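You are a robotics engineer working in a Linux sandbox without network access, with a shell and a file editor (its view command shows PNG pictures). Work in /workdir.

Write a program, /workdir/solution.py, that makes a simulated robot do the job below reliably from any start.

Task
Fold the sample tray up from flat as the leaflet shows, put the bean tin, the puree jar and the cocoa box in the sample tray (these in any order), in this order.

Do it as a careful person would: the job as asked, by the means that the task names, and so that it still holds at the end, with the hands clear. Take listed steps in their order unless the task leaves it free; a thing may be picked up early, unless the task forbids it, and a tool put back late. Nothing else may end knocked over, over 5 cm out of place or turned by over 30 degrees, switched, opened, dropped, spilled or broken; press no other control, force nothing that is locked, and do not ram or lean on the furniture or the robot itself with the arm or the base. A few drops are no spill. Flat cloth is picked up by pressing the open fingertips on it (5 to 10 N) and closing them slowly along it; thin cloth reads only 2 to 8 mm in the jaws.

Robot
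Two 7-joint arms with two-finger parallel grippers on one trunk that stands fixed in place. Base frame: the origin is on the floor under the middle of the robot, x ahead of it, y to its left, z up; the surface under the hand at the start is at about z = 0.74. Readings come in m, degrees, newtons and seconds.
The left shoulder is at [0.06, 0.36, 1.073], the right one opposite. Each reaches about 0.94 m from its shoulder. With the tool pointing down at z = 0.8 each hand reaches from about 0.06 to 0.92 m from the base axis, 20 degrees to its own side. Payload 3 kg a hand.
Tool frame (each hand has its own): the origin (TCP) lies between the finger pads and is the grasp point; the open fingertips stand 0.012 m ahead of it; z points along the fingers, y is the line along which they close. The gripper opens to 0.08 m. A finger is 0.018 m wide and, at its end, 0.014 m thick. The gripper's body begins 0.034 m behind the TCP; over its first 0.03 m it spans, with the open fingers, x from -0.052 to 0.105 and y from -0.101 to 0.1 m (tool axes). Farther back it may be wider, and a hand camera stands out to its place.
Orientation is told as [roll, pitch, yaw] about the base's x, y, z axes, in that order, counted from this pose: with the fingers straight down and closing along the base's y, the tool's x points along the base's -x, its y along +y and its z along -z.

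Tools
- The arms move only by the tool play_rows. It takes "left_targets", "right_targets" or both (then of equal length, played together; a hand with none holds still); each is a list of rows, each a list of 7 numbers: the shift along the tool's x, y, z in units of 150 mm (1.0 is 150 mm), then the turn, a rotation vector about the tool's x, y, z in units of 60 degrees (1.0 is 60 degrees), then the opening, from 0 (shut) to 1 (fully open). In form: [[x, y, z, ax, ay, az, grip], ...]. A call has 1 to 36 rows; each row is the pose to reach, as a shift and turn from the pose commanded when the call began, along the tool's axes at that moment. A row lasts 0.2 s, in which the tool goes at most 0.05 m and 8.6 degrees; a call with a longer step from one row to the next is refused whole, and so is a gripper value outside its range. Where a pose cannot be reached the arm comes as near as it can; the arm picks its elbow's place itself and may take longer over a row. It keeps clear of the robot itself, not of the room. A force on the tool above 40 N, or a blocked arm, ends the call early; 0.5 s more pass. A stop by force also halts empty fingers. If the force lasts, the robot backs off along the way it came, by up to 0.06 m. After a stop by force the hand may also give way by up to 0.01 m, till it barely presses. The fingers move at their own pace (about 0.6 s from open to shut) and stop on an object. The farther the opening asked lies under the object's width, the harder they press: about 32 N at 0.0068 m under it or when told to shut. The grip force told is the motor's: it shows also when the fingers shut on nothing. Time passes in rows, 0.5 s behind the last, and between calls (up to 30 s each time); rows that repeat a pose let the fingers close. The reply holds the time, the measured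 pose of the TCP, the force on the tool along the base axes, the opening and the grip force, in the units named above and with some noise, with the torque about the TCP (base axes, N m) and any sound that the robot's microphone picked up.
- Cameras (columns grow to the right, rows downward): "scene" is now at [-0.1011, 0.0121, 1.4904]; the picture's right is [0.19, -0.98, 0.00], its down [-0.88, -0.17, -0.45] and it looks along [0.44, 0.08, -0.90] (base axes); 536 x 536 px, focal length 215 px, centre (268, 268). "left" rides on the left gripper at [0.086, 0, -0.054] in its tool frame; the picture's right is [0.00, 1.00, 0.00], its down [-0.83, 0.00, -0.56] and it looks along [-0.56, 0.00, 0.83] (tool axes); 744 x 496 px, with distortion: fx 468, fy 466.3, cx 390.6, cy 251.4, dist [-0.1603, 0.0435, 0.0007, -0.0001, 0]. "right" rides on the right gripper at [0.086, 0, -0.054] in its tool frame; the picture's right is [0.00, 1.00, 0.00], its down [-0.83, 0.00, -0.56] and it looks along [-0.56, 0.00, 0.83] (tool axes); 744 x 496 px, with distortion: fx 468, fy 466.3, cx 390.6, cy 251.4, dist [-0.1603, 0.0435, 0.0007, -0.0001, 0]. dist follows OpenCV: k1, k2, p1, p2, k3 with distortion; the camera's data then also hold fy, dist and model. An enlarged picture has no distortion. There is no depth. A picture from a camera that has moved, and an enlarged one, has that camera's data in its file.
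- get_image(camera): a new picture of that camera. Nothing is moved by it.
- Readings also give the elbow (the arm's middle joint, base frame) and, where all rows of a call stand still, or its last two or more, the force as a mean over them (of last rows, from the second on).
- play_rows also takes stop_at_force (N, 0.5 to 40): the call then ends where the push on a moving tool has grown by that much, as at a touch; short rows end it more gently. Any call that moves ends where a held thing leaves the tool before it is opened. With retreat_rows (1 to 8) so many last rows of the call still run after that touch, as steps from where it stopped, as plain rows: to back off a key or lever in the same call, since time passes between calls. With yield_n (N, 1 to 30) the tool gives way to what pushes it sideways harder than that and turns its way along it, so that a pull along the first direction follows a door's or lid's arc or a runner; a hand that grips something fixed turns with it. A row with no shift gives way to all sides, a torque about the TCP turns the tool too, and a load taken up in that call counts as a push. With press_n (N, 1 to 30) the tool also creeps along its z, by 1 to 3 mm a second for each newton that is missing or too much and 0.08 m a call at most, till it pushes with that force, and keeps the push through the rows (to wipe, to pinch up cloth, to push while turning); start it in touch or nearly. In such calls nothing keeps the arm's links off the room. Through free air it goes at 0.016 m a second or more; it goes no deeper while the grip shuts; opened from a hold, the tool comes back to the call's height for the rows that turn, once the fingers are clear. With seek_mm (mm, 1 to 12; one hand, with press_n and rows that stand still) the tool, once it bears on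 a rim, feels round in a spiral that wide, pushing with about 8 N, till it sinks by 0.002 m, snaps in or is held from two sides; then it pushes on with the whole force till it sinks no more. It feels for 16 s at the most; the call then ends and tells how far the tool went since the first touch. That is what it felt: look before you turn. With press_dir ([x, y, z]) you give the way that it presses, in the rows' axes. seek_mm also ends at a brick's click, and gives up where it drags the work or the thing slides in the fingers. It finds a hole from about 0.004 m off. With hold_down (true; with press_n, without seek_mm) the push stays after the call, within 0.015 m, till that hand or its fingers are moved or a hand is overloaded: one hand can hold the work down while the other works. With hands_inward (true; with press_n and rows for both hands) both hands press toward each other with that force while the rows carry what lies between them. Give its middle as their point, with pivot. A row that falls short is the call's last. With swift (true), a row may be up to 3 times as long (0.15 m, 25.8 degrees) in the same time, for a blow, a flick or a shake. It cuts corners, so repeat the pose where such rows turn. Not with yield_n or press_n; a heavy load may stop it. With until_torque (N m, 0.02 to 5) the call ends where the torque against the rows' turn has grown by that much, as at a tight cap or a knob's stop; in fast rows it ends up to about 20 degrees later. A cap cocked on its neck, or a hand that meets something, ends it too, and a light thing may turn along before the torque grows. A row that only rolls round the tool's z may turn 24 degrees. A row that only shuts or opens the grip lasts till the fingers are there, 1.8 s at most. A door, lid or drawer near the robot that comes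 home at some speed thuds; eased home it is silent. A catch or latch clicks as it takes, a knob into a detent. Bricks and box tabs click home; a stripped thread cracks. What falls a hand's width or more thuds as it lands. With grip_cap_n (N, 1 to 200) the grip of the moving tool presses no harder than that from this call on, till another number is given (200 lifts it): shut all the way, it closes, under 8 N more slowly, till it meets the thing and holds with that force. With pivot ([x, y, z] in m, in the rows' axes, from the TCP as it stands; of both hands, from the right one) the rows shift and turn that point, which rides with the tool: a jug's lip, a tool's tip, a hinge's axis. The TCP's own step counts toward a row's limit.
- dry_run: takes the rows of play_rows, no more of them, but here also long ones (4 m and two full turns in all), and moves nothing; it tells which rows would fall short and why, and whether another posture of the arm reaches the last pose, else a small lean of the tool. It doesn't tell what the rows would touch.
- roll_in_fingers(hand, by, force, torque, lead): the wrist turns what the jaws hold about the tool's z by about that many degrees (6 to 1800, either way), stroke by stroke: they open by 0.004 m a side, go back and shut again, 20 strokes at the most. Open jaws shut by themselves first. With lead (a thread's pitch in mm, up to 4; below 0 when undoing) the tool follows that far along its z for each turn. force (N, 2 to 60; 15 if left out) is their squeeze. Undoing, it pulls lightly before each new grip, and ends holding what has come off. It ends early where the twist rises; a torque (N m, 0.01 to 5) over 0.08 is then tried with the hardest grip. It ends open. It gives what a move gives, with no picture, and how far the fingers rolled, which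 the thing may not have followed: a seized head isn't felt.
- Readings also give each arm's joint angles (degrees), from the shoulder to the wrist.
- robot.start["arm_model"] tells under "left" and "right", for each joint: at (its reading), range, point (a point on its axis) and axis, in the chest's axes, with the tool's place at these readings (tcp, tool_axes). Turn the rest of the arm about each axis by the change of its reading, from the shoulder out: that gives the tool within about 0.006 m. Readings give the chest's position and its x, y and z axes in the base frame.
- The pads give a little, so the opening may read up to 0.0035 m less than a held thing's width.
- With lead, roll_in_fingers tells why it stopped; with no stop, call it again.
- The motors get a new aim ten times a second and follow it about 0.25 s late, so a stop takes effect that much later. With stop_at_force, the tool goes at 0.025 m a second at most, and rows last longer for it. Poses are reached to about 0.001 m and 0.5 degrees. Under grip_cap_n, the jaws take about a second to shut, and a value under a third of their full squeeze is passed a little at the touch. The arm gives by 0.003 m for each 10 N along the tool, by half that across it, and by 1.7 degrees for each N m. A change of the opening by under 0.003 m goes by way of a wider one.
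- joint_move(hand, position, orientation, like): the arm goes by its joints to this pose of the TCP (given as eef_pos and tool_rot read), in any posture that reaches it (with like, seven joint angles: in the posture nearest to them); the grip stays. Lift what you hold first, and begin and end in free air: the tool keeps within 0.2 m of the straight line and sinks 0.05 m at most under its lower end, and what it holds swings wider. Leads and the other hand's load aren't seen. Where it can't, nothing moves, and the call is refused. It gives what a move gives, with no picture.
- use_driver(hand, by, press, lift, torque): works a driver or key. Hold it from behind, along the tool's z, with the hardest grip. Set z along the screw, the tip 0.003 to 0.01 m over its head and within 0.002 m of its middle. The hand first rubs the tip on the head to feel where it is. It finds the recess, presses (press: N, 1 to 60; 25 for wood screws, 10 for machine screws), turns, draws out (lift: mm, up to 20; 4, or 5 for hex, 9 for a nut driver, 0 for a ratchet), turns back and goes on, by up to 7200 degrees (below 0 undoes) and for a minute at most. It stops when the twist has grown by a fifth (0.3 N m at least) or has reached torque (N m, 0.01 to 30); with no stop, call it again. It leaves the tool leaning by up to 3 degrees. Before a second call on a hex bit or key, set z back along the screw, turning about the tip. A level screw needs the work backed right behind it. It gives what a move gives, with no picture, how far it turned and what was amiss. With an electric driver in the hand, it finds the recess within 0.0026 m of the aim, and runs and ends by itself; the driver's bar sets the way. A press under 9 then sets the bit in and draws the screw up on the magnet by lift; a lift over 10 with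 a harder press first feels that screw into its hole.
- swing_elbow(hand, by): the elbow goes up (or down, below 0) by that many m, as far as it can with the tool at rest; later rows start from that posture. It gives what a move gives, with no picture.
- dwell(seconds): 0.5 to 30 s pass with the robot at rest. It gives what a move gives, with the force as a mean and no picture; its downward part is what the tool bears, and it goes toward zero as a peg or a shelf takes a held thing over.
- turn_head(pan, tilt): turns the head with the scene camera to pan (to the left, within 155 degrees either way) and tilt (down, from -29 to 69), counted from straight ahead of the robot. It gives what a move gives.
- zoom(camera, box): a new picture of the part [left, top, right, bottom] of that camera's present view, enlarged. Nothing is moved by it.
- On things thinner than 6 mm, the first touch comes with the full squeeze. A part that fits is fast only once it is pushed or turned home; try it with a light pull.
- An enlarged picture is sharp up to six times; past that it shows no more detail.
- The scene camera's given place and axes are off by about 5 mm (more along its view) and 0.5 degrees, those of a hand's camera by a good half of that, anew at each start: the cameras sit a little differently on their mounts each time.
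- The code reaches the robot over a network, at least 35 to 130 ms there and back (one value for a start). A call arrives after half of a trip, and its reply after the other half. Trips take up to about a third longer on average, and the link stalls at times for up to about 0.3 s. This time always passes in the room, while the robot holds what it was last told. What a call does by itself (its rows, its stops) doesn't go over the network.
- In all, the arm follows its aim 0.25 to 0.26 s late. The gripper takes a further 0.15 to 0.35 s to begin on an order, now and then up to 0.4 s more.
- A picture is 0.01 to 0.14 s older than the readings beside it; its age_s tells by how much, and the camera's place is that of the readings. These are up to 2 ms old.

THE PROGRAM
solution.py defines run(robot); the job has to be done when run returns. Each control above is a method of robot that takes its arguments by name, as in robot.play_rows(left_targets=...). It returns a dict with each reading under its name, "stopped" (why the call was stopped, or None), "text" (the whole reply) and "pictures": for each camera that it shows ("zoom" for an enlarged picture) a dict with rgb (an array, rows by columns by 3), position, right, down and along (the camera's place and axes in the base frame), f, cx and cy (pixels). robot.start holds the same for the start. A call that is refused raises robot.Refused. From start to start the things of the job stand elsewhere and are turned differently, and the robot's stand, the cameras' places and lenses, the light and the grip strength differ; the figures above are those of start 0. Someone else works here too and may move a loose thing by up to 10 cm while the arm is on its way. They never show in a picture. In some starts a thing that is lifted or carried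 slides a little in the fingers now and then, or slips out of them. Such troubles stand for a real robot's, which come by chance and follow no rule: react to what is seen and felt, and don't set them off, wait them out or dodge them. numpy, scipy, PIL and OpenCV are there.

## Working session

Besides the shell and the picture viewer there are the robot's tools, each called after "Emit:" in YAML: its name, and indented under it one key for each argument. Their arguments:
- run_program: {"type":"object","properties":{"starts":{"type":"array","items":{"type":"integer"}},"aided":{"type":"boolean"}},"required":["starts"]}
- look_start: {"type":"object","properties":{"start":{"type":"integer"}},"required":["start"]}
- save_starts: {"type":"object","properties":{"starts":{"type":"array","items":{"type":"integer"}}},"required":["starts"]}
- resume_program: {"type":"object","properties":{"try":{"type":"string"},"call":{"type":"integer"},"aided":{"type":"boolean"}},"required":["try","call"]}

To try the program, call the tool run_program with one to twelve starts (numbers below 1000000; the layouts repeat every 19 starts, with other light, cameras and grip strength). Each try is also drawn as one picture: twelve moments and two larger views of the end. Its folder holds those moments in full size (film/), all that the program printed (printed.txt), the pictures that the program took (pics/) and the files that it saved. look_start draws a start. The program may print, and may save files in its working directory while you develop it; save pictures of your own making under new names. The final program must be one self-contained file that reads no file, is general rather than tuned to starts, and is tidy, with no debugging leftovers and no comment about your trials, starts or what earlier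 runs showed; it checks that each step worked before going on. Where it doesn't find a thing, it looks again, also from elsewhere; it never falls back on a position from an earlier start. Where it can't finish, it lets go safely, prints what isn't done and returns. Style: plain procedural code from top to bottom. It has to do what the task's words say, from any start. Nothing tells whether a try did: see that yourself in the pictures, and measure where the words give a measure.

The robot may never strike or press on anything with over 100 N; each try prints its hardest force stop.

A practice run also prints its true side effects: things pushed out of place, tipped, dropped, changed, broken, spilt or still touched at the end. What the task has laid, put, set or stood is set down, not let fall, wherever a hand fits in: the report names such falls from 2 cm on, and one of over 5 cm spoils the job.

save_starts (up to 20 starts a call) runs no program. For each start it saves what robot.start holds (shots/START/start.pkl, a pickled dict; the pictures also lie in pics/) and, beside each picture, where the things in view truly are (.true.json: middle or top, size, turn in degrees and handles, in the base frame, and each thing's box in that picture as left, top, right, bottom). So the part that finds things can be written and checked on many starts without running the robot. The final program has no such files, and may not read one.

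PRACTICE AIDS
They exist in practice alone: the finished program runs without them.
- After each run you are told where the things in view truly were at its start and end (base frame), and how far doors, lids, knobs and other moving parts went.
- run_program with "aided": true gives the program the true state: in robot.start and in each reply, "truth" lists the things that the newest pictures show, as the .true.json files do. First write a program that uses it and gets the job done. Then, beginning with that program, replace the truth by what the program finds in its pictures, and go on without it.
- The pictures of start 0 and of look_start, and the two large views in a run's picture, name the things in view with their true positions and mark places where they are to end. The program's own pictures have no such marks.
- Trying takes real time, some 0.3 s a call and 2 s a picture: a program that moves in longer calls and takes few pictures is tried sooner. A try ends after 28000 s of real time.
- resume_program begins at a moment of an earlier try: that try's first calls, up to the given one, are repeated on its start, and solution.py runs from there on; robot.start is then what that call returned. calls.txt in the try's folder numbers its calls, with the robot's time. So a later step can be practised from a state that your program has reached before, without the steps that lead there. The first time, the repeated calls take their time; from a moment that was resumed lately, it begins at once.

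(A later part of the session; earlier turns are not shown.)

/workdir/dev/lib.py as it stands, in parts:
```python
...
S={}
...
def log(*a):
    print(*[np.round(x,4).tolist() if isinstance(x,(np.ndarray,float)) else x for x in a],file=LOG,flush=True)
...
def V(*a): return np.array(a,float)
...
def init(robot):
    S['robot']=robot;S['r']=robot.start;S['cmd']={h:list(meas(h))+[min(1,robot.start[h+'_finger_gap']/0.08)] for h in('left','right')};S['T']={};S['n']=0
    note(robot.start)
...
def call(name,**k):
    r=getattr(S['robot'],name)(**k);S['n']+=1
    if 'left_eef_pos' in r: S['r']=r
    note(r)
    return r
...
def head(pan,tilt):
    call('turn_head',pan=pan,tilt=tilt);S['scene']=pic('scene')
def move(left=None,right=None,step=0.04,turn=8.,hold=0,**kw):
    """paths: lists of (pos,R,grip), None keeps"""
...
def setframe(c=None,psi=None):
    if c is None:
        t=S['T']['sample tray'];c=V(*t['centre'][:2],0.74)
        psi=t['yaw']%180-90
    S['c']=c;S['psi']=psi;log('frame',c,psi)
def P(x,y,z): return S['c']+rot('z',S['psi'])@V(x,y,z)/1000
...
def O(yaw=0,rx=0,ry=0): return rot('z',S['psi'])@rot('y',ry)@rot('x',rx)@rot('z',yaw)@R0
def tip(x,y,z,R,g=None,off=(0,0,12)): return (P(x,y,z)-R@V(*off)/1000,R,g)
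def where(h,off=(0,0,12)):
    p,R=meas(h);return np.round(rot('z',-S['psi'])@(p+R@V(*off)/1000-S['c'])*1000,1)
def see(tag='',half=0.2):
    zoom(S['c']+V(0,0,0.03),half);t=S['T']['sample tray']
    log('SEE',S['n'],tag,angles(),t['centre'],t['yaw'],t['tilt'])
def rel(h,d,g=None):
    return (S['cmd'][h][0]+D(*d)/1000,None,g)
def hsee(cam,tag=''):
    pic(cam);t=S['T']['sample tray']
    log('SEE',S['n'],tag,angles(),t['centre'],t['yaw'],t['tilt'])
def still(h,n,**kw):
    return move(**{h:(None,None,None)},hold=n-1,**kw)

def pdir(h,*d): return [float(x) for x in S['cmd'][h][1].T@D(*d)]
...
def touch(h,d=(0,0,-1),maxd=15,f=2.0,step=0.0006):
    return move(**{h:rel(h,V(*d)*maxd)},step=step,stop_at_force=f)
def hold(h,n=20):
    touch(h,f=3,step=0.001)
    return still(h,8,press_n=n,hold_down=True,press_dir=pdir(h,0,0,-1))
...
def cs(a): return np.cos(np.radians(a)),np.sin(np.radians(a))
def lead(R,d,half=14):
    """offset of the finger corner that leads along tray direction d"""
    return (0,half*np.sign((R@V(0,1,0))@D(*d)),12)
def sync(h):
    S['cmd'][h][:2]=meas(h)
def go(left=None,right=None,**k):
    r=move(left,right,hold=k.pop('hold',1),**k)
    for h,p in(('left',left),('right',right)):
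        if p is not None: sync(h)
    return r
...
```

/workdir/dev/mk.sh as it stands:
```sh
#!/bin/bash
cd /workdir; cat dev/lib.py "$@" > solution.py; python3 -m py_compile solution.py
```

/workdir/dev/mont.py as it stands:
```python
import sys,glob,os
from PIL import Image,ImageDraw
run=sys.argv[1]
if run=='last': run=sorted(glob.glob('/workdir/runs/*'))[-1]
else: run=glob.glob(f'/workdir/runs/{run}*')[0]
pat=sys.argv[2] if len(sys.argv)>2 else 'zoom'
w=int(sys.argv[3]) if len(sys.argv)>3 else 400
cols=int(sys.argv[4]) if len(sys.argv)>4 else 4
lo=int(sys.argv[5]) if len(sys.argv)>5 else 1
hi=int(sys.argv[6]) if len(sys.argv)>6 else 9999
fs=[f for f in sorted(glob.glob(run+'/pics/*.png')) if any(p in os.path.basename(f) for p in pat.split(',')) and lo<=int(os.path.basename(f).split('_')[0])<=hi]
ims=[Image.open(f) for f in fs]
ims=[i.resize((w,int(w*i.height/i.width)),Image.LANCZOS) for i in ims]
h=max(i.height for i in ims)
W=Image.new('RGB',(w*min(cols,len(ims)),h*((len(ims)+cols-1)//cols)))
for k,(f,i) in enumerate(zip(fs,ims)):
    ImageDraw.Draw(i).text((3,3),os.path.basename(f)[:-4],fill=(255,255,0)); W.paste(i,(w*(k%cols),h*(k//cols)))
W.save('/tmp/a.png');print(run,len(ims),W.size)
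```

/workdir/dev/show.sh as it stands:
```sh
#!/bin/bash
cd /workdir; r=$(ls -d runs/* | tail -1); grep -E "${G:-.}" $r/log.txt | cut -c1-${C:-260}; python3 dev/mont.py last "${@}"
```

Emit:
resume_program:
  try: "012_start0"
  call: 19
  aided: true

```text
start 0: the program ran to its end; ended at 160 s after 45 calls; force stops 0; side effects: sample tray is still touched; picture: runs/014_start0/film.png
truly, at the start (base frame, m): sample tray middle [0.496, 0.041, 0.741], turned 84.0 degrees; bean tin middle [0.476, 0.354, 0.765], turned 27.0 degrees; sample tray inside top [0.492, 0.041, 0.742], turned 84.0 degrees; puree jar middle [0.576, -0.257, 0.764], turned 158.0 degrees; cocoa box middle [0.36, -0.274, 0.763], turned -75.0 degrees; sample tray left front ear middle [0.574, -0.101, 0.741], turned to 0.0 degrees (shut 90.0, open 0.0); sample tray left inner wall middle [0.474, -0.154, 0.741], turned to 0.0 degrees (shut 90.0, open 0.0); sample tray left wall top middle [0.478, -0.123, 0.741], turned to 0.0 degrees (shut 90.0, open 0.0); sample tray left outer wall middle [0.481, -0.093, 0.741], turned to 0.0 degrees (shut 90.0, open 0.0); sample tray right outer wall middle [0.51, 0.175, 0.741], turned to 0.0 degrees (shut 90.0, open 0.0); sample tray right wall top middle [0.514, 0.205, 0.741], turned to 0.0 degrees (shut 90.0, open 0.0); sample tray right front ear middle [0.603, 0.163, 0.741], turned to 0.0 degrees (shut 90.0, open 0.0); sample tray right inner wall middle [0.517, 0.235, 0.741], turned to 0.0 degrees (shut 90.0, open 0.0); sample tray right back ear middle [0.418, 0.183, 0.741], turned to 0.0 degrees (shut 90.0, open 0.0); sample tray front wall middle [0.59, 0.031, 0.741], turned to 0.0 degrees (shut 90.0, open 0.0); sample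 tray back wall middle [0.402, 0.051, 0.741], turned to 0.0 degrees (shut 90.0, open 0.0)
truly, at the end (base frame, m): sample tray middle [0.5, 0.04, 0.741], turned 85.0 degrees; bean tin middle [0.476, 0.354, 0.765], turned 27.0 degrees; sample tray inside top [0.496, 0.04, 0.742], turned 85.0 degrees; cocoa box middle [0.36, -0.274, 0.763], turned -75.0 degrees; sample tray left back ear middle [0.408, -0.082, 0.767], turned to -25.6 degrees (shut 90.0, open 0.0); sample tray right outer wall middle [0.513, 0.174, 0.741], turned to 0.0 degrees (shut 90.0, open 0.0); sample tray back wall middle [0.433, 0.046, 0.77], turned to 86.8 degrees (shut 90.0, open 0.0); sample tray front wall middle [0.594, 0.031, 0.741], turned to 0.0 degrees (shut 90.0, open 0.0); sample tray right wall top middle [0.515, 0.205, 0.741], turned to -0.0 degrees (shut 90.0, open 0.0); sample tray right back ear middle [0.432, 0.177, 0.767], turned to -25.6 degrees (shut 90.0, open 0.0); sample tray right front ear middle [0.605, 0.164, 0.741], turned to 0.0 degrees (shut 90.0, open 0.0); sample tray left outer wall middle [0.488, -0.094, 0.741], turned to 0.0 degrees (shut 90.0, open 0.0); sample tray right inner wall middle [0.518, 0.235, 0.741], turned to -0.0 degrees (shut 90.0, open 0.0); sample tray left wall top middle [0.485, -0.125, 0.741], turned to -0.0 degrees (shut 90.0, open 0.0); sample tray left inner wall middle [0.482, -0.155, 0.741], turned to -0.0 degrees (shut 90.0, open 0.0); leaflet middle [0.806, 0.039, 0.873], turned -94.0 degrees
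truly, parts that move: sample tray left front ear turns from 90 (shut) to 0 (open) degrees: 0 at the start, 0 to 0 on the way, 0 at the end; sample tray left inner wall turns from 90 (shut) to 0 (open) degrees: 0 at the start, 0 to 0 on the way, -0 at the end; sample tray left wall top turns from 90 (shut) to 0 (open) degrees: 0 at the start, 0 to 0 on the way, -0 at the end; sample tray left outer wall turns from 90 (shut) to 0 (open) degrees: 0 at the start, 0 to 0 on the way, 0 at the end; sample tray right outer wall turns from 90 (shut) to 0 (open) degrees: 0 at the start, 0 to 0 on the way, 0 at the end; sample tray right wall top turns from 90 (shut) to 0 (open) degrees: 0 at the start, 0 to 0 on the way, -0 at the end; sample tray right front ear turns from 90 (shut) to 0 (open) degrees: 0 at the start, 0 to 0 on the way, 0 at the end; sample tray right inner wall turns from 90 (shut) to 0 (open) degrees: 0 at the start, 0 to 0 on the way, -0 at the end
```

```bash
cd /workdir; G='RES|#' C=135 dev/show.sh right 400 4
```

```text
#1 t=36.4 r [-134.6, -86.6, 42.4] e [-0.6, -0.5, 0.4] 0.5 F [-0.7, -0.7, -0.3] g 0.0
#2 t=37.2 r [-134.6, -85.8, 24.1] e [-0.5, 0.3, 0.1] 0.2 F [0.1, 0.6, -0.6] g 0.0
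#3 t=40.8 r [-70.5, -85.0, 44.9] e [-0.5, 1.1, 0.4] 0.2 F [-2.1, -1.9, 2.2] g 0.0
#5 t=43.2 r [-127.2, -85.6, 23.0] e [-0.5, 0.4, 1.5] 0.2 F [-0.2, -0.1, -0.6] g 0.0
RES 0 bw=102 fw=0 lbe=0 liw=-0 low=0 lwt=-0 rbe=0 rfe=0 riw=-0 row -> bw=50 fw=0 lbe=0 liw=-0 low=0 lwt=-0 rbe=0 rfe=0 riw=-0 row=
#7 t=46.9 r [-58.3, -85.2, 41.1] e [0.8, 0.7, 1.1] 0.2 F [-0.9, -1.1, 2.3] g 0.0
#9 t=49.4 r [-127.8, -86.3, 22.3] e [-1.2, -0.2, 0.8] 0.2 F [0.0, -0.4, 0.6] g 0.0
RES 0 bw=118 fw=0 lbe=0 liw=-0 low=0 lwt=-0 rbe=0 rfe=0 riw=-0 row -> bw=58 fw=0 lbe=0 liw=-0 low=0 lwt=-0 rbe=0 rfe=0 riw=-0 row=
#11 t=53.1 r [-49.7, -86.1, 33.5] e [0.0, -0.1, 0.7] 0.2 F [-0.0, 2.2, 2.0] g 0.0
#13 t=55.5 r [-127.3, -85.3, 21.3] e [-0.6, 0.7, -0.2] 0.2 F [0.1, 0.1, -0.7] g 0.0
RES 0 bw=133 fw=0 lbe=0 liw=-0 low=0 lwt=-0 rbe=0 rfe=0 riw=-0 row -> bw=67 fw=0 lbe=0 liw=-0 low=0 lwt=-0 rbe=0 rfe=0 riw=-0 row=
#15 t=59.2 r [-50.8, -85.9, 34.0] e [-1.1, 0.2, 1.2] 0.2 F [-2.1, 2.2, 1.9] g 0.0
#18 t=67.3 r [-127.7, -85.5, 22.3] e [-1.0, 0.6, 0.8] 0.2 F [-0.3, -0.6, -0.5] g 0.0
RES 5 bw=132 fw=0 lbe=0 liw=-0 low=0 lwt=-0 rbe=0 rfe=0 riw=-0 row -> bw=76 fw=0 lbe=0 liw=-0 low=0 lwt=-0 rbe=0 rfe=0 riw=-0 row=
#20 t=71.0 r [-49.8, -86.1, 33.2] e [-0.1, -0.1, 0.4] 0.2 F [-0.7, -0.2, 1.7] g 0.0
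#23 t=104.0 r [-126.8, -85.3, 22.4] e [-0.1, 0.7, 0.9] 0.2 F [0.3, 0.0, 1.3] g 0.0
RES 30 bw=133 fw=0 lbe=0 liw=-0 low=0 lwt=-0 rbe=0 rfe=0 riw=-0 row -> bw=79 fw=0 lbe=0 liw=-0 low=0 lwt=-0 rbe=0 rfe=0 riw=-0 row=
#25 t=107.7 r [-50.1, -85.6, 34.1] e [-0.4, 0.4, 1.3] 0.2 F [-1.7, 0.0, 0.3] g 0.0
#27 t=110.3 r [-127.3, -85.7, 21.8] e [-0.6, 0.3, 0.3] 0.2 F [-0.8, 0.9, -0.7] g 0.0
RES 0 bw=132 fw=0 lbe=0 liw=-0 low=0 lwt=-0 rbe=0 rfe=0 riw=-0 row -> bw=79 fw=0 lbe=0 liw=-0 low=0 lwt=-0 rbe=0 rfe=0 riw=-0 row=
#29 t=114.0 r [-44.5, -85.9, 28.9] e [0.2, 0.1, 2.1] 0.2 F [-1.9, -0.8, 5.3] g 0.0
#32 t=116.6 r [-128.1, -85.5, 21.5] e [-1.4, 0.6, -0.0] 0.2 F [0.6, -0.1, 0.2] g 0.0
RES 0 bw=143 fw=0 lbe=-8 liw=-0 low=0 lwt=-0 rbe=-8 rfe=0 riw=-0 r -> bw=81 fw=0 lbe=-0 liw=-0 low=0 lwt=-0 rbe=-0 rfe=0 riw=-0 ro
#34 t=120.3 r [-41.7, -85.6, 23.9] e [-0.9, 0.5, 3.9] 0.1 F [-6.4, -3.5, 10.0] g 0.0
#37 t=122.8 r [-126.8, -85.5, 21.7] e [-0.1, 0.5, 0.2] 0.2 F [-0.6, -0.4, 0.0] g 0.0
RES 0 bw=148 fw=0 lbe=-20 lfe=0 liw=-0 low=0 lwt=-0 rbe=-20 rfe=0  -> bw=84 fw=0 lbe=-8 lfe=0 liw=-0 low=0 lwt=-0 rbe=-8 rfe=0 riw
#39 t=126.5 r [-39.6, -85.5, 19.2] e [-1.6, 0.6, 6.6] 0.2 F [-6.3, -1.5, 15.7] g 0.0
#42 t=129.1 r [-126.7, -86.7, 21.8] e [-0.1, -0.7, 0.3] 0.1 F [0.4, 0.7, 0.8] g 0.0
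RES 0 bw=155 fw=0 lbe=-38 lfe=0 liw=-0 low=0 lwt=-0 rbe=-38 rfe=0  -> bw=87 fw=0 lbe=-26 lfe=0 liw=-0 low=0 lwt=-0 rbe=-26 rfe=0 r
RES bw=87 fw=0 lbe=-26 lfe=0 liw=-0 low=0 lwt=-0 rbe=-26 rfe=0 riw=-0 row=0 rwt=-0
/workdir/runs/014_start0 4 (1600, 266)
```

View /tmp/a.png

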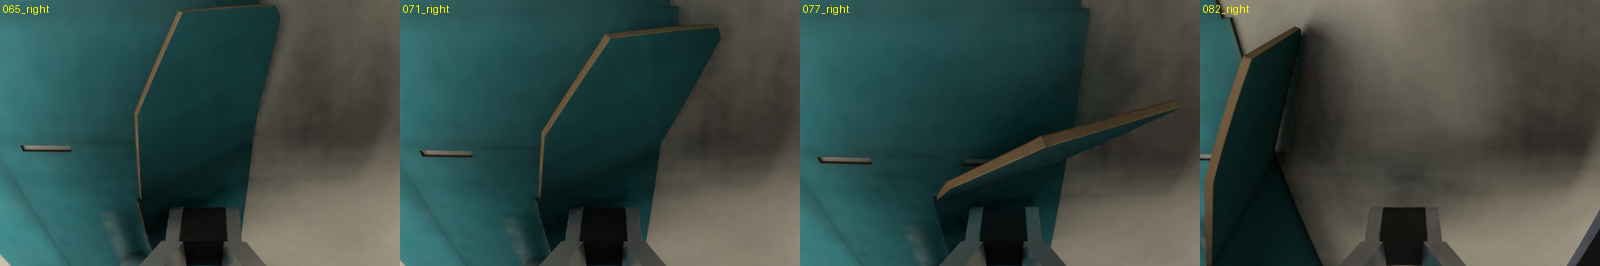

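```bash
cd /workdir; cat > dev/fold.py <<'E'
def mv(h,p,**k): return move(**{h:p},**k)
def gg(h,p,**k): return go(**{h:p},**k)
def shift(dx,dy): S['c']=P(dx,dy,0);log('shift',float(dx),float(dy))
def dwell(s): return call('dwell',seconds=s)
def longwall(sx):
    h='right';R=O(90);d=(-sx,0,0);off=lead(R,d);y=-85
    def pt(x,z): return tip(sx*x,y,z,R,0,off)
    gg(h,pt(128,75));gg(h,pt(128,20));gg(h,pt(128,4))
    touch(h);touch(h,d,f=4,step=0.0004)
    still(h,6,press_n=7,press_dir=pdir(h,*d))
    x,_,z=where(h,off);shift(x-sx*123,0)
    mv(h,[pt(66+(57-0.04*a)*cs(a)[0],z+(57-0.04*a)*cs(a)[1]) for a in np.arange(2,49,2)])
    mv(h,pt(80,42),step=0.003)
    sync(h);hsee('left','mid')
    mv(h,[pt(67+45*cs(a)[0],1+45*cs(a)[1]) for a in np.linspace(90,149,16)])
    dwell(12);hsee('left','peak')
    mv(h,[pt(67+45*cs(a)[0],1+45*cs(a)[1]) for a in np.linspace(149,70,8)])
    mv(h,pt(85,75));hsee('right','rel')
def pinch(h,sx,y,tilt=20):
    sy=1 if h=='left' else -1
    R=O(-90*sy,rx=-sy*tilt)
    gg(h,tip(sx*67.5,y,100,R,0.5));gg(h,tip(sx*67.5,y,32,R,0.5))
    mv(h,(None,None,0),hold=4)
def unpinch(h):
    mv(h,(None,None,0.5),hold=3);gg(h,rel(h,(0,0,70)))
def ear(sx,sy,peak=152,r=42,z=36):
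    h='left' if sy>0 else 'right';R=O(-90*sy)
    def pt(a,zz=z):
        c,s=cs(a);n=V(sx*c,sy*s);u=V(-sx*s,sy*c)
        q=V(sx*66.5,sy*103.5)+r*u+n*1+V(14*np.sign(n[0])*min(1,abs(c)*5),9*np.sign(n[1])*min(1,abs(s)*5))
        return tip(q[0],q[1],zz,R,0)
    gg(h,pt(-25,85));gg(h,pt(-25))
    mv(h,[pt(a) for a in np.linspace(-20,peak,34)],step=0.008)
    dwell(12);hsee(h,'peak')
    mv(h,[pt(a) for a in np.linspace(peak,75,10)])
    mv(h,pt(75,85));hsee(h,'rel')
E
cat > dev/e5.py <<'E'
def run(robot):
    init(robot);setframe(V(0.496,0.041,0.74),-6);head(0,50)
    # drag the blank 35 mm nearer
    go(left=tip(0,48,40,O(0),1),right=tip(-150,-200,120,O(90),0))
    go(left=tip(0,48,5,O(0),1));touch('left',f=3,step=0.001)
    still('left',6,press_n=8)
    mv('left',rel('left',(-30,0,0)),step=0.004,press_n=8)
    gg('left',rel('left',(0,0,4)));hsee('left');setframe()
    hold('left',22)
    longwall(-1);longwall(1)
    go(right=tip(0,-200,120,O(90),0),left=rel('left',(0,0,100)));hsee('left');setframe()
    see()
E
dev/mk.sh dev/fold.py dev/e5.py
```

```text
(no output)
```

Emit:
run_program:
  starts: [0]
  aided: true

```text
start 0: the program ran to its end; ended at 101 s after 45 calls; force stops 3, the hardest at 42 N; side effects: none; picture: runs/015_start0/film.png
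truly, at the start (base frame, m): sample tray middle [0.496, 0.041, 0.741], turned 84.0 degrees; bean tin middle [0.476, 0.354, 0.765], turned 27.0 degrees; sample tray inside top [0.492, 0.041, 0.742], turned 84.0 degrees; puree jar middle [0.576, -0.257, 0.764], turned 158.0 degrees; cocoa box middle [0.36, -0.274, 0.763], turned -75.0 degrees; sample tray left front ear middle [0.574, -0.101, 0.741], turned to 0.0 degrees (shut 90.0, open 0.0); sample tray left inner wall middle [0.474, -0.154, 0.741], turned to 0.0 degrees (shut 90.0, open 0.0); sample tray left wall top middle [0.478, -0.123, 0.741], turned to 0.0 degrees (shut 90.0, open 0.0); sample tray left outer wall middle [0.481, -0.093, 0.741], turned to 0.0 degrees (shut 90.0, open 0.0); sample tray right outer wall middle [0.51, 0.175, 0.741], turned to 0.0 degrees (shut 90.0, open 0.0); sample tray right wall top middle [0.514, 0.205, 0.741], turned to 0.0 degrees (shut 90.0, open 0.0); sample tray right front ear middle [0.603, 0.163, 0.741], turned to 0.0 degrees (shut 90.0, open 0.0); sample tray right inner wall middle [0.517, 0.235, 0.741], turned to 0.0 degrees (shut 90.0, open 0.0); sample tray right back ear middle [0.418, 0.183, 0.741], turned to 0.0 degrees (shut 90.0, open 0.0); sample tray front wall middle [0.59, 0.031, 0.741], turned to 0.0 degrees (shut 90.0, open 0.0); sample tray back wall middle [0.402, 0.051, 0.741], turned to 0.0 degrees (shut 90.0, open 0.0)
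truly, at the end (base frame, m): sample tray middle [0.497, 0.047, 0.741], turned 87.0 degrees; bean tin middle [0.476, 0.354, 0.765], turned 27.0 degrees; sample tray inside top [0.493, 0.047, 0.742], turned 87.0 degrees; sample tray right outer wall middle [0.504, 0.181, 0.741], turned to 0.0 degrees (shut 90.0, open 0.0); sample tray back wall middle [0.403, 0.052, 0.741], turned to 0.1 degrees (shut 90.0, open 0.0); sample tray front wall middle [0.592, 0.041, 0.741], turned to 0.1 degrees (shut 90.0, open 0.0); sample tray right wall top middle [0.506, 0.212, 0.741], turned to 0.0 degrees (shut 90.0, open 0.0); sample tray right back ear middle [0.411, 0.184, 0.741], turned to 0.1 degrees (shut 90.0, open 0.0); sample tray right front ear middle [0.597, 0.174, 0.741], turned to 0.0 degrees (shut 90.0, open 0.0); sample tray left back ear middle [0.397, -0.081, 0.741], turned to 0.1 degrees (shut 90.0, open 0.0); sample tray right inner wall middle [0.508, 0.242, 0.741], turned to -0.0 degrees (shut 90.0, open 0.0); sample tray left outer wall middle [0.49, -0.088, 0.741], turned to 0.0 degrees (shut 90.0, open 0.0); sample tray left inner wall middle [0.486, -0.149, 0.741], turned to -0.0 degrees (shut 90.0, open 0.0); sample tray left front ear middle [0.583, -0.091, 0.741], turned to 0.1 degrees (shut 90.0, open 0.0); sample tray left wall top middle [0.488, -0.118, 0.741], turned to -0.0 degrees (shut 90.0, open 0.0); leaflet middle [0.806, 0.039, 0.873], turned -94.0 degrees
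truly, parts that move: sample tray left front ear turns from 90 (shut) to 0 (open) degrees: 0 at the start, 0 to 0.1 on the way, 0.1 at the end; sample tray left inner wall turns from 90 (shut) to 0 (open) degrees: 0 at the start, 0 to 0 on the way, -0 at the end; sample tray left wall top turns from 90 (shut) to 0 (open) degrees: 0 at the start, 0 to 0 on the way, -0 at the end; sample tray left outer wall turns from 90 (shut) to 0 (open) degrees: 0 at the start, 0 to 0 on the way, 0 at the end; sample tray right outer wall turns from 90 (shut) to 0 (open) degrees: 0 at the start, 0 to 0.1 on the way, 0 at the end; sample tray right wall top turns from 90 (shut) to 0 (open) degrees: 0 at the start, 0 to 0 on the way, 0 at the end; sample tray right front ear turns from 90 (shut) to 0 (open) degrees: 0 at the start, 0 to 0 on the way, 0 at the end; sample tray right inner wall turns from 90 (shut) to 0 (open) degrees: 0 at the start, 0 to 0 on the way, -0 at the end
```

```bash
cd /workdir; C=125 dev/show.sh right,zoom 400 4
```

```text
frame [0.496, 0.041, 0.74] -6
#3 t=4.3 l [-0.0, 48.0, 40.0] e [-0.0, -0.0, 0.0] 0.4 F [-0.2, -0.2, -0.4] g 0.0798 r [-151.2, -199.3, 119.5] e [-1.1, 0.8, -
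#4 t=5.3 l [-0.2, 48.2, 6.2] e [-0.2, 0.3, 1.2] 0.4 F [-0.5, -0.4, 0.2] g 0.0798
#5 t=6.9 l [-0.0, 48.4, 2.5] e [0.2, 0.2, 11.3] 0.1 F [-0.1, -0.4, 0.6] g 0.0798 stopped in row 5 (left hand): F changed by a
#6 t=8.7 l [0.1, 48.4, 2.2] e [0.1, -0.1, -0.3] 0.2 F [-3.3, 1.3, 6.7] g 0.0798
#7 t=10.9 l [-27.9, 47.8, 2.2] e [1.9, -0.7, 0.0] 0.2 F [3.3, 0.4, 7.4] g 0.0798
#8 t=11.8 l [-30.8, 47.7, 2.6] e [-2.8, 0.2, -3.6] 0.3 F [-1.0, 0.5, 0.1] g 0.0798
SEE 9  bw=0 fw=0 lbe=0 lfe=0 liw=0 low=-0 lwt=0 rbe=0 rfe=0 riw=-0 row=0 rwt=-0 [0.478, 0.042, 0.741] 85.0 0
frame [0.478, 0.042, 0.74] -5.0
#10 t=13.0 l [-11.6, 48.7, 2.7] e [0.3, -0.1, 15.1] 0.2 F [-0.4, -0.0, 0.4] g 0.0798 stopped in row 2 (left hand): F changed 
#11 t=15.1 l [-11.4, 48.7, 2.3] e [0.1, -0.1, -0.4] 0.2 F [-5.7, 3.0, 20.0] g 0.0798
#12 t=16.5 r [-140.8, -84.2, 73.2] e [1.3, 0.7, -1.8] 0.2 F [0.0, -0.2, 0.2] g 0.0
#13 t=17.7 r [-142.7, -84.0, 21.0] e [-0.6, 1.0, 1.0] 0.3 F [0.4, -0.1, 0.4] g 0.0
#14 t=18.7 r [-142.1, -86.1, 4.9] e [-0.2, -1.1, 0.9] 0.4 F [-0.2, -1.0, 0.4] g 0.0
#15 t=21.1 r [-143.3, -86.0, 0.2] e [-1.2, 0.2, 10.3] 0.0 F [-0.2, -0.1, 0.7] g 0.0 stopped in row 9 (right hand): F changed 
#16 t=24.8 r [-137.7, -86.7, 0.6] e [-8.6, 0.0, 0.4] 0.0 F [0.0, 0.6, 0.3] g 0.0 stopped in row 16 (right hand): F changed by
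#17 t=26.6 r [-133.0, -87.4, 0.7] e [4.6, -1.1, 0.1] 0.3 F [-5.2, -3.4, 2.4] g 0.0
shift 4.0 0.0
#18 t=32.0 r [-115.2, -83.6, 41.5] e [1.7, 1.2, -0.1] 0.4 F [0.0, -0.2, -0.2] g 0.0
#19 t=34.2 r [-92.7, -83.9, 42.0] e [1.4, 1.0, 0.0] 0.4 F [0.1, -0.2, -0.7] g 0.0
SEE 20 mid bw=0 fw=0 lbe=0 lfe=0 liw=0 low=0 lwt=0 rbe=0 rfe=0 riw=-0 row=0 rwt=-0 [0.482, 0.041, 0.741] 85.0 0
#21 t=38.0 r [-44.6, -84.5, 26.3] e [-2.3, 0.6, 2.1] 1.5 F [-10.0, 0.3, 5.1] g 0.0
SEE 23 peak bw=0 fw=0 lbe=0 lfe=0 liw=-0 low=0 lwt=0 rbe=0 rfe=0 riw=-0 row=0 rwt=-0 [0.483, 0.041, 0.741] 86.0 0
#24 t=52.9 r [-96.2, -85.6, 43.9] e [0.1, -0.6, 0.6] 0.3 F [-0.8, 0.5, -0.6] g 0.0
#25 t=53.7 r [-98.5, -85.9, 74.1] e [0.4, -1.0, -0.9] 0.3 F [0.8, 0.2, -0.5] g 0.0
SEE 26 rel bw=0 fw=0 lbe=0 lfe=0 liw=-0 low=0 lwt=0 rbe=0 rfe=0 riw=-0 row=0 rwt=-0 [0.483, 0.041, 0.741] 85.0 0
#27 t=55.0 r [-32.1, -86.0, 74.5] e [-173.6, 14.1, -0.5] 2.1 F [-5.5, 0.4, 0.3] g 0.0 stopped in row 4 (left hand): F passed 
#28 t=56.0 r [-22.2, -82.8, 73.0] e [-163.4, 16.3, 53.0] 2.8 F [-1.0, -0.8, 0.6] g 0.0142 stopped in row 2 (right hand): F pa
#29 t=57.0 r [-10.1, -80.1, 71.2] e [-151.4, 17.9, 67.2] 4.6 F [0.4, -0.1, 0.1] g 0.0001 stopped in row 2 (right hand): F pas
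#30 t=58.1 r [-10.4, -79.8, 71.0] e [-0.2, 0.3, 14.8] 0.2 F [-0.7, 0.0, 0.2] g 0.0001 stopped in row 3 (right hand): F change
#31 t=65.8 r [-24.0, -79.9, 71.6] e [0.6, -0.1, 0.6] 0.1 F [0.6, 0.6, 0.0] g 0.0001
#32 t=66.8 r [-24.8, -80.0, 71.3] e [0.5, -0.2, 0.3] 0.1 F [-0.5, 0.9, -0.7] g 0.0001
#33 t=68.6 r [-38.7, -79.1, 71.6] e [-13.3, 1.9, 0.6] 0.0 F [-0.1, 0.8, 0.2] g 0.0001
shift -175.7 0.0
#34 t=74.0 r [116.4, -85.7, 112.3] e [-0.5, -0.7, 0.1] 0.5 F [0.0, -0.5, -0.7] g 0.0001
#35 t=79.6 r [92.6, -85.1, 42.8] e [-1.3, 0.0, 0.8] 0.5 F [0.2, 0.0, -0.5] g 0.0001
SEE 36 mid bw=0 fw=0 lbe=0 lfe=0 liw=-0 low=0 lwt=-0 rbe=0 rfe=0 riw=-0 row=0 rwt=0 [0.496, 0.047, 0.741] 87.0 0
#37 t=83.5 r [43.7, -85.7, 23.4] e [1.2, -0.9, -0.8] 0.4 F [-0.3, 0.3, -0.7] g 0.0001
SEE 39 peak bw=0 fw=0 lbe=0 lfe=0 liw=-0 low=0 lwt=-0 rbe=0 rfe=0 riw=-0 row=0 rwt=0 [0.497, 0.047, 0.741] 87.0 0
#40 t=98.3 r [97.2, -85.4, 42.8] e [0.7, -0.5, -0.5] 0.4 F [1.0, 0.6, 0.4] g 0.0001
#41 t=99.1 r [99.6, -87.3, 74.2] e [0.3, -2.4, -0.8] 0.4 F [0.3, -0.7, 0.9] g 0.0001
SEE 42 rel bw=0 fw=0 lbe=0 lfe=0 liw=-0 low=0 lwt=-0 rbe=0 rfe=0 riw=-0 row=0 rwt=0 [0.497, 0.047, 0.741] 87.0 0
#43 t=100.8 l [179.5, 55.8, 102.5] e [20.4, 5.3, 0.2] 5.7 F [0.1, -0.4, 0.0] g 0.08 r [-1.1, -201.4, 116.6] e [-1.2, -1.3, -3
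SEE 44  bw=0 fw=0 lbe=0 lfe=0 liw=-0 low=0 lwt=-0 rbe=0 rfe=0 riw=-0 row=0 rwt=0 [0.497, 0.047, 0.741] 87.0 0
frame [0.497, 0.047, 0.74] -3.0
SEE 45  bw=0 fw=0 lbe=0 lfe=0 liw=-0 low=0 lwt=-0 rbe=0 rfe=0 riw=-0 row=0 rwt=0 [0.497, 0.047, 0.741] 87.0 0
/workdir/runs/015_start0 3 (1200, 400)
```

```bash
cd /workdir; ls; ls dev runs; cat dev/lib.py; cat dev/fold.py; cat dev/e5.py; cat dev/mk.sh dev/show.sh
```

```text
__pycache__
dev
pics
runs
shots
solution.py
start0
tab.py
dev:
e1.py
e2.py
e3.py
e4.py
e5.py
fold.py
lib.py
mk.sh
mont.py
rect.py
show.sh

runs:
002_start1
003_start1
004_start9
005_start0
006_start0
007_start0
008_start0
009_start0
010_start0
011_start0
012_start0
013_start0
014_start0
015_start0
import numpy as np, cv2, pickle
from scipy.spatial.transform import Rotation as Rot
R0=np.diag([-1.,1.,-1.])
S={}
LOG=open('log.txt','w')
def log(*a):
    print(*[np.round(x,4).tolist() if isinstance(x,(np.ndarray,float)) else x for x in a],file=LOG,flush=True)
def rot(ax,deg):
    ax={'x':[1,0,0],'y':[0,1,0],'z':[0,0,1]}[ax] if isinstance(ax,str) else ax
    ax=np.array(ax,float)
    return Rot.from_rotvec(ax/np.linalg.norm(ax)*np.radians(deg)).as_matrix()
def V(*a): return np.array(a,float)
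def meas(h,r=None):
    r=r or S['r']
    return np.array(r[h+'_eef_pos']),Rot.from_euler('xyz',r[h+'_tool_rot'],degrees=True).as_matrix()@R0
def init(robot):
    S['robot']=robot;S['r']=robot.start;S['cmd']={h:list(meas(h))+[min(1,robot.start[h+'_finger_gap']/0.08)] for h in('left','right')};S['T']={};S['n']=0
    note(robot.start)
def note(r):
    t=r.get('truth')
    if t:
        for x in (t['things'] if isinstance(t,dict) else t): S['T'][x['name']]=x
def call(name,**k):
    r=getattr(S['robot'],name)(**k);S['n']+=1
    if 'left_eef_pos' in r: S['r']=r
    note(r)
    return r
def pic(cam): return call('get_image',camera=cam)['pictures'][cam]
def proj(p,X):
    d=np.array(X)-p['position']
    return V(p['cx']+p['f']*(d@p['right'])/(d@p['along']),p['cy']+p['f']*(d@p['down'])/(d@p['along']))
def zoom(X,half,cam='scene',p=None):
    p=p or S.get('scene') or pic(cam)
    u,v=proj(p,X);h=half*p['f']/((np.array(X)-p['position'])@p['along'])
    H,W=p['rgb'].shape[:2]
    return call('zoom',camera=cam,box=[int(max(0,u-h)),int(max(0,v-h)),int(min(W,u+h)),int(min(H,v+h))])
def head(pan,tilt):
    call('turn_head',pan=pan,tilt=tilt);S['scene']=pic('scene')
def move(left=None,right=None,step=0.04,turn=8.,hold=0,**kw):
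    """paths: lists of (pos,R,grip), None keeps"""
    paths={h:(p if isinstance(p,list) else [p]) for h,p in(('left',left),('right',right)) if p is not None}
    n=max(len(p) for p in paths.values());rows={h:[] for h in paths};cur={h:S['cmd'][h] for h in paths}
    for i in range(n):
        nx={};k=1
        for h,p in paths.items():
            w=p[min(i,len(p)-1)];nx[h]=[cur[h][j] if j>=len(w) or w[j] is None else w[j] for j in range(3)]
            k=max(k,np.linalg.norm(nx[h][0]-cur[h][0])/step,np.degrees(Rot.from_matrix(cur[h][1].T@nx[h][1]).magnitude())/turn)
        k=int(np.ceil(k-1e-6))
        for h in paths:
            rv=Rot.from_matrix(cur[h][1].T@nx[h][1]).as_rotvec()
            for j in range(1,k+1):
                rows[h].append([cur[h][0]+(nx[h][0]-cur[h][0])*j/k,cur[h][1]@Rot.from_rotvec(rv*j/k).as_matrix(),nx[h][2]])
        cur=nx
    for h in rows: rows[h]+=[rows[h][-1]]*hold
    N=len(next(iter(rows.values())))
    for a in range(0,N,36):
        args={}
        for h in rows:
            p,R,_=S['cmd'][h]
            args[h+'_targets']=[[*map(float,R.T@(q-p)/0.15),*map(float,np.degrees(Rot.from_matrix(R.T@Q).as_rotvec())/60),float(g)] for q,Q,g in rows[h][a:a+36]]
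        r=call('play_rows',**args,**kw)
        for h in rows: S['cmd'][h]=list(rows[h][a:a+36][-1])
        if r['stopped'] or 'press_n' in kw:
            for h in rows: S['cmd'][h][:2]=meas(h)
        msg=[f"#{S['n']} t={r['t']}"]
        for h in rows:
            p,R=meas(h);e=(p-rows[h][a:a+36][-1][0])*1000
            msg+=[h[0],(where(h) if 'c' in S else np.round(p*1000,1)).tolist(),'e',np.round(e,1).tolist(),round(np.degrees(Rot.from_matrix(R.T@rows[h][a:a+36][-1][1]).magnitude()),1),'F',np.round(rot('z',-S.get('psi',0))@r[h+'_force'],1).tolist(),'g',r[h+'_finger_gap']]
        ex=[l.replace('the force on the tool','F')[:70] for l in r['text'].split('\n') if not l.startswith(('t:','left_','right_','chest','head','left joints','right joints','stops so far'))]
        log(*msg,*ex)
        if r['stopped']: break
    return r
def angles():
    sh=lambda n:''.join(w[0] for w in n.split()[2:])
    return ' '.join(f"{sh(n)}={t['now']:.0f}" for n,t in sorted(S['T'].items()) if 'now' in t)
def tray():
    t=S['T']['sample tray'];y=t['yaw']%180-180
    return V(*t['centre'][:2],0.74),y
def setframe(c=None,psi=None):
    if c is None:
        t=S['T']['sample tray'];c=V(*t['centre'][:2],0.74)
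        psi=t['yaw']%180-90
    S['c']=c;S['psi']=psi;log('frame',c,psi)
def P(x,y,z): return S['c']+rot('z',S['psi'])@V(x,y,z)/1000
def D(x,y,z): return rot('z',S['psi'])@V(x,y,z)
def O(yaw=0,rx=0,ry=0): return rot('z',S['psi'])@rot('y',ry)@rot('x',rx)@rot('z',yaw)@R0
def tip(x,y,z,R,g=None,off=(0,0,12)): return (P(x,y,z)-R@V(*off)/1000,R,g)
def where(h,off=(0,0,12)):
    p,R=meas(h);return np.round(rot('z',-S['psi'])@(p+R@V(*off)/1000-S['c'])*1000,1)
def see(tag='',half=0.2):
    zoom(S['c']+V(0,0,0.03),half);t=S['T']['sample tray']
    log('SEE',S['n'],tag,angles(),t['centre'],t['yaw'],t['tilt'])
def rel(h,d,g=None):
    return (S['cmd'][h][0]+D(*d)/1000,None,g)
def hsee(cam,tag=''):
    pic(cam);t=S['T']['sample tray']
    log('SEE',S['n'],tag,angles(),t['centre'],t['yaw'],t['tilt'])
def still(h,n,**kw):
    return move(**{h:(None,None,None)},hold=n-1,**kw)

def pdir(h,*d): return [float(x) for x in S['cmd'][h][1].T@D(*d)]
def F(h): return rot('z',-S['psi'])@S['r'][h+'_force']
def touch(h,d=(0,0,-1),maxd=15,f=2.0,step=0.0006):
    return move(**{h:rel(h,V(*d)*maxd)},step=step,stop_at_force=f)
def hold(h,n=20):
    touch(h,f=3,step=0.001)
    return still(h,8,press_n=n,hold_down=True,press_dir=pdir(h,0,0,-1))
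def hz(cam,X,half=0.06,tag=''):
    p=pic(cam);t=S['T']['sample tray']
    log('SEE',S['n'],tag,angles(),t['centre'],t['yaw'],t['tilt'])
    if half:
        try: zoom(X,half,cam,p)
        except Exception as e: log('nozoom')

def cs(a): return np.cos(np.radians(a)),np.sin(np.radians(a))
def lead(R,d,half=14):
    """offset of the finger corner that leads along tray direction d"""
    return (0,half*np.sign((R@V(0,1,0))@D(*d)),12)
def sync(h):
    S['cmd'][h][:2]=meas(h)
def go(left=None,right=None,**k):
    r=move(left,right,hold=k.pop('hold',1),**k)
    for h,p in(('left',left),('right',right)):
        if p is not None: sync(h)
    return r
def resumed(robot,c,psi,gl=None,gr=None):
    init(robot);setframe(V(*c,0.74),psi)
    for h,g in(('left',gl),('right',gr)):
        if g is not None: S['cmd'][h][2]=g
def ang(n):
    return [t['now'] for k,t in S['T'].items() if 'now' in t and ''.join(w[0] for w in k.split()[2:])==n][0]
def mv(h,p,**k): return move(**{h:p},**k)
def gg(h,p,**k): return go(**{h:p},**k)
def shift(dx,dy): S['c']=P(dx,dy,0);log('shift',float(dx),float(dy))
def dwell(s): return call('dwell',seconds=s)
def longwall(sx):
    h='right';R=O(90);d=(-sx,0,0);off=lead(R,d);y=-85
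    def pt(x,z): return tip(sx*x,y,z,R,0,off)
    gg(h,pt(128,75));gg(h,pt(128,20));gg(h,pt(128,4))
    touch(h);touch(h,d,f=4,step=0.0004)
    still(h,6,press_n=7,press_dir=pdir(h,*d))
    x,_,z=where(h,off);shift(x-sx*123,0)
    mv(h,[pt(66+(57-0.04*a)*cs(a)[0],z+(57-0.04*a)*cs(a)[1]) for a in np.arange(2,49,2)])
    mv(h,pt(80,42),step=0.003)
    sync(h);hsee('left','mid')
    mv(h,[pt(67+45*cs(a)[0],1+45*cs(a)[1]) for a in np.linspace(90,149,16)])
    dwell(12);hsee('left','peak')
    mv(h,[pt(67+45*cs(a)[0],1+45*cs(a)[1]) for a in np.linspace(149,70,8)])
    mv(h,pt(85,75));hsee('right','rel')
def pinch(h,sx,y,tilt=20):
    sy=1 if h=='left' else -1
    R=O(-90*sy,rx=-sy*tilt)
    gg(h,tip(sx*67.5,y,100,R,0.5));gg(h,tip(sx*67.5,y,32,R,0.5))
    mv(h,(None,None,0),hold=4)
def unpinch(h):
    mv(h,(None,None,0.5),hold=3);gg(h,rel(h,(0,0,70)))
def ear(sx,sy,peak=152,r=42,z=36):
    h='left' if sy>0 else 'right';R=O(-90*sy)
    def pt(a,zz=z):
        c,s=cs(a);n=V(sx*c,sy*s);u=V(-sx*s,sy*c)
        q=V(sx*66.5,sy*103.5)+r*u+n*1+V(14*np.sign(n[0])*min(1,abs(c)*5),9*np.sign(n[1])*min(1,abs(s)*5))
        return tip(q[0],q[1],zz,R,0)
    gg(h,pt(-25,85));gg(h,pt(-25))
    mv(h,[pt(a) for a in np.linspace(-20,peak,34)],step=0.008)
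    dwell(12);hsee(h,'peak')
    mv(h,[pt(a) for a in np.linspace(peak,75,10)])
    mv(h,pt(75,85));hsee(h,'rel')
def run(robot):
    init(robot);setframe(V(0.496,0.041,0.74),-6);head(0,50)
    # drag the blank 35 mm nearer
    go(left=tip(0,48,40,O(0),1),right=tip(-150,-200,120,O(90),0))
    go(left=tip(0,48,5,O(0),1));touch('left',f=3,step=0.001)
    still('left',6,press_n=8)
    mv('left',rel('left',(-30,0,0)),step=0.004,press_n=8)
    gg('left',rel('left',(0,0,4)));hsee('left');setframe()
    hold('left',22)
    longwall(-1);longwall(1)
    go(right=tip(0,-200,120,O(90),0),left=rel('left',(0,0,100)));hsee('left');setframe()
    see()
#!/bin/bash
cd /workdir; cat dev/lib.py "$@" > solution.py; python3 -m py_compile solution.py
#!/bin/bash
cd /workdir; r=$(ls -d runs/* | tail -1); grep -E "${G:-.}" $r/log.txt | cut -c1-${C:-260}; python3 dev/mont.py last "${@}"
```

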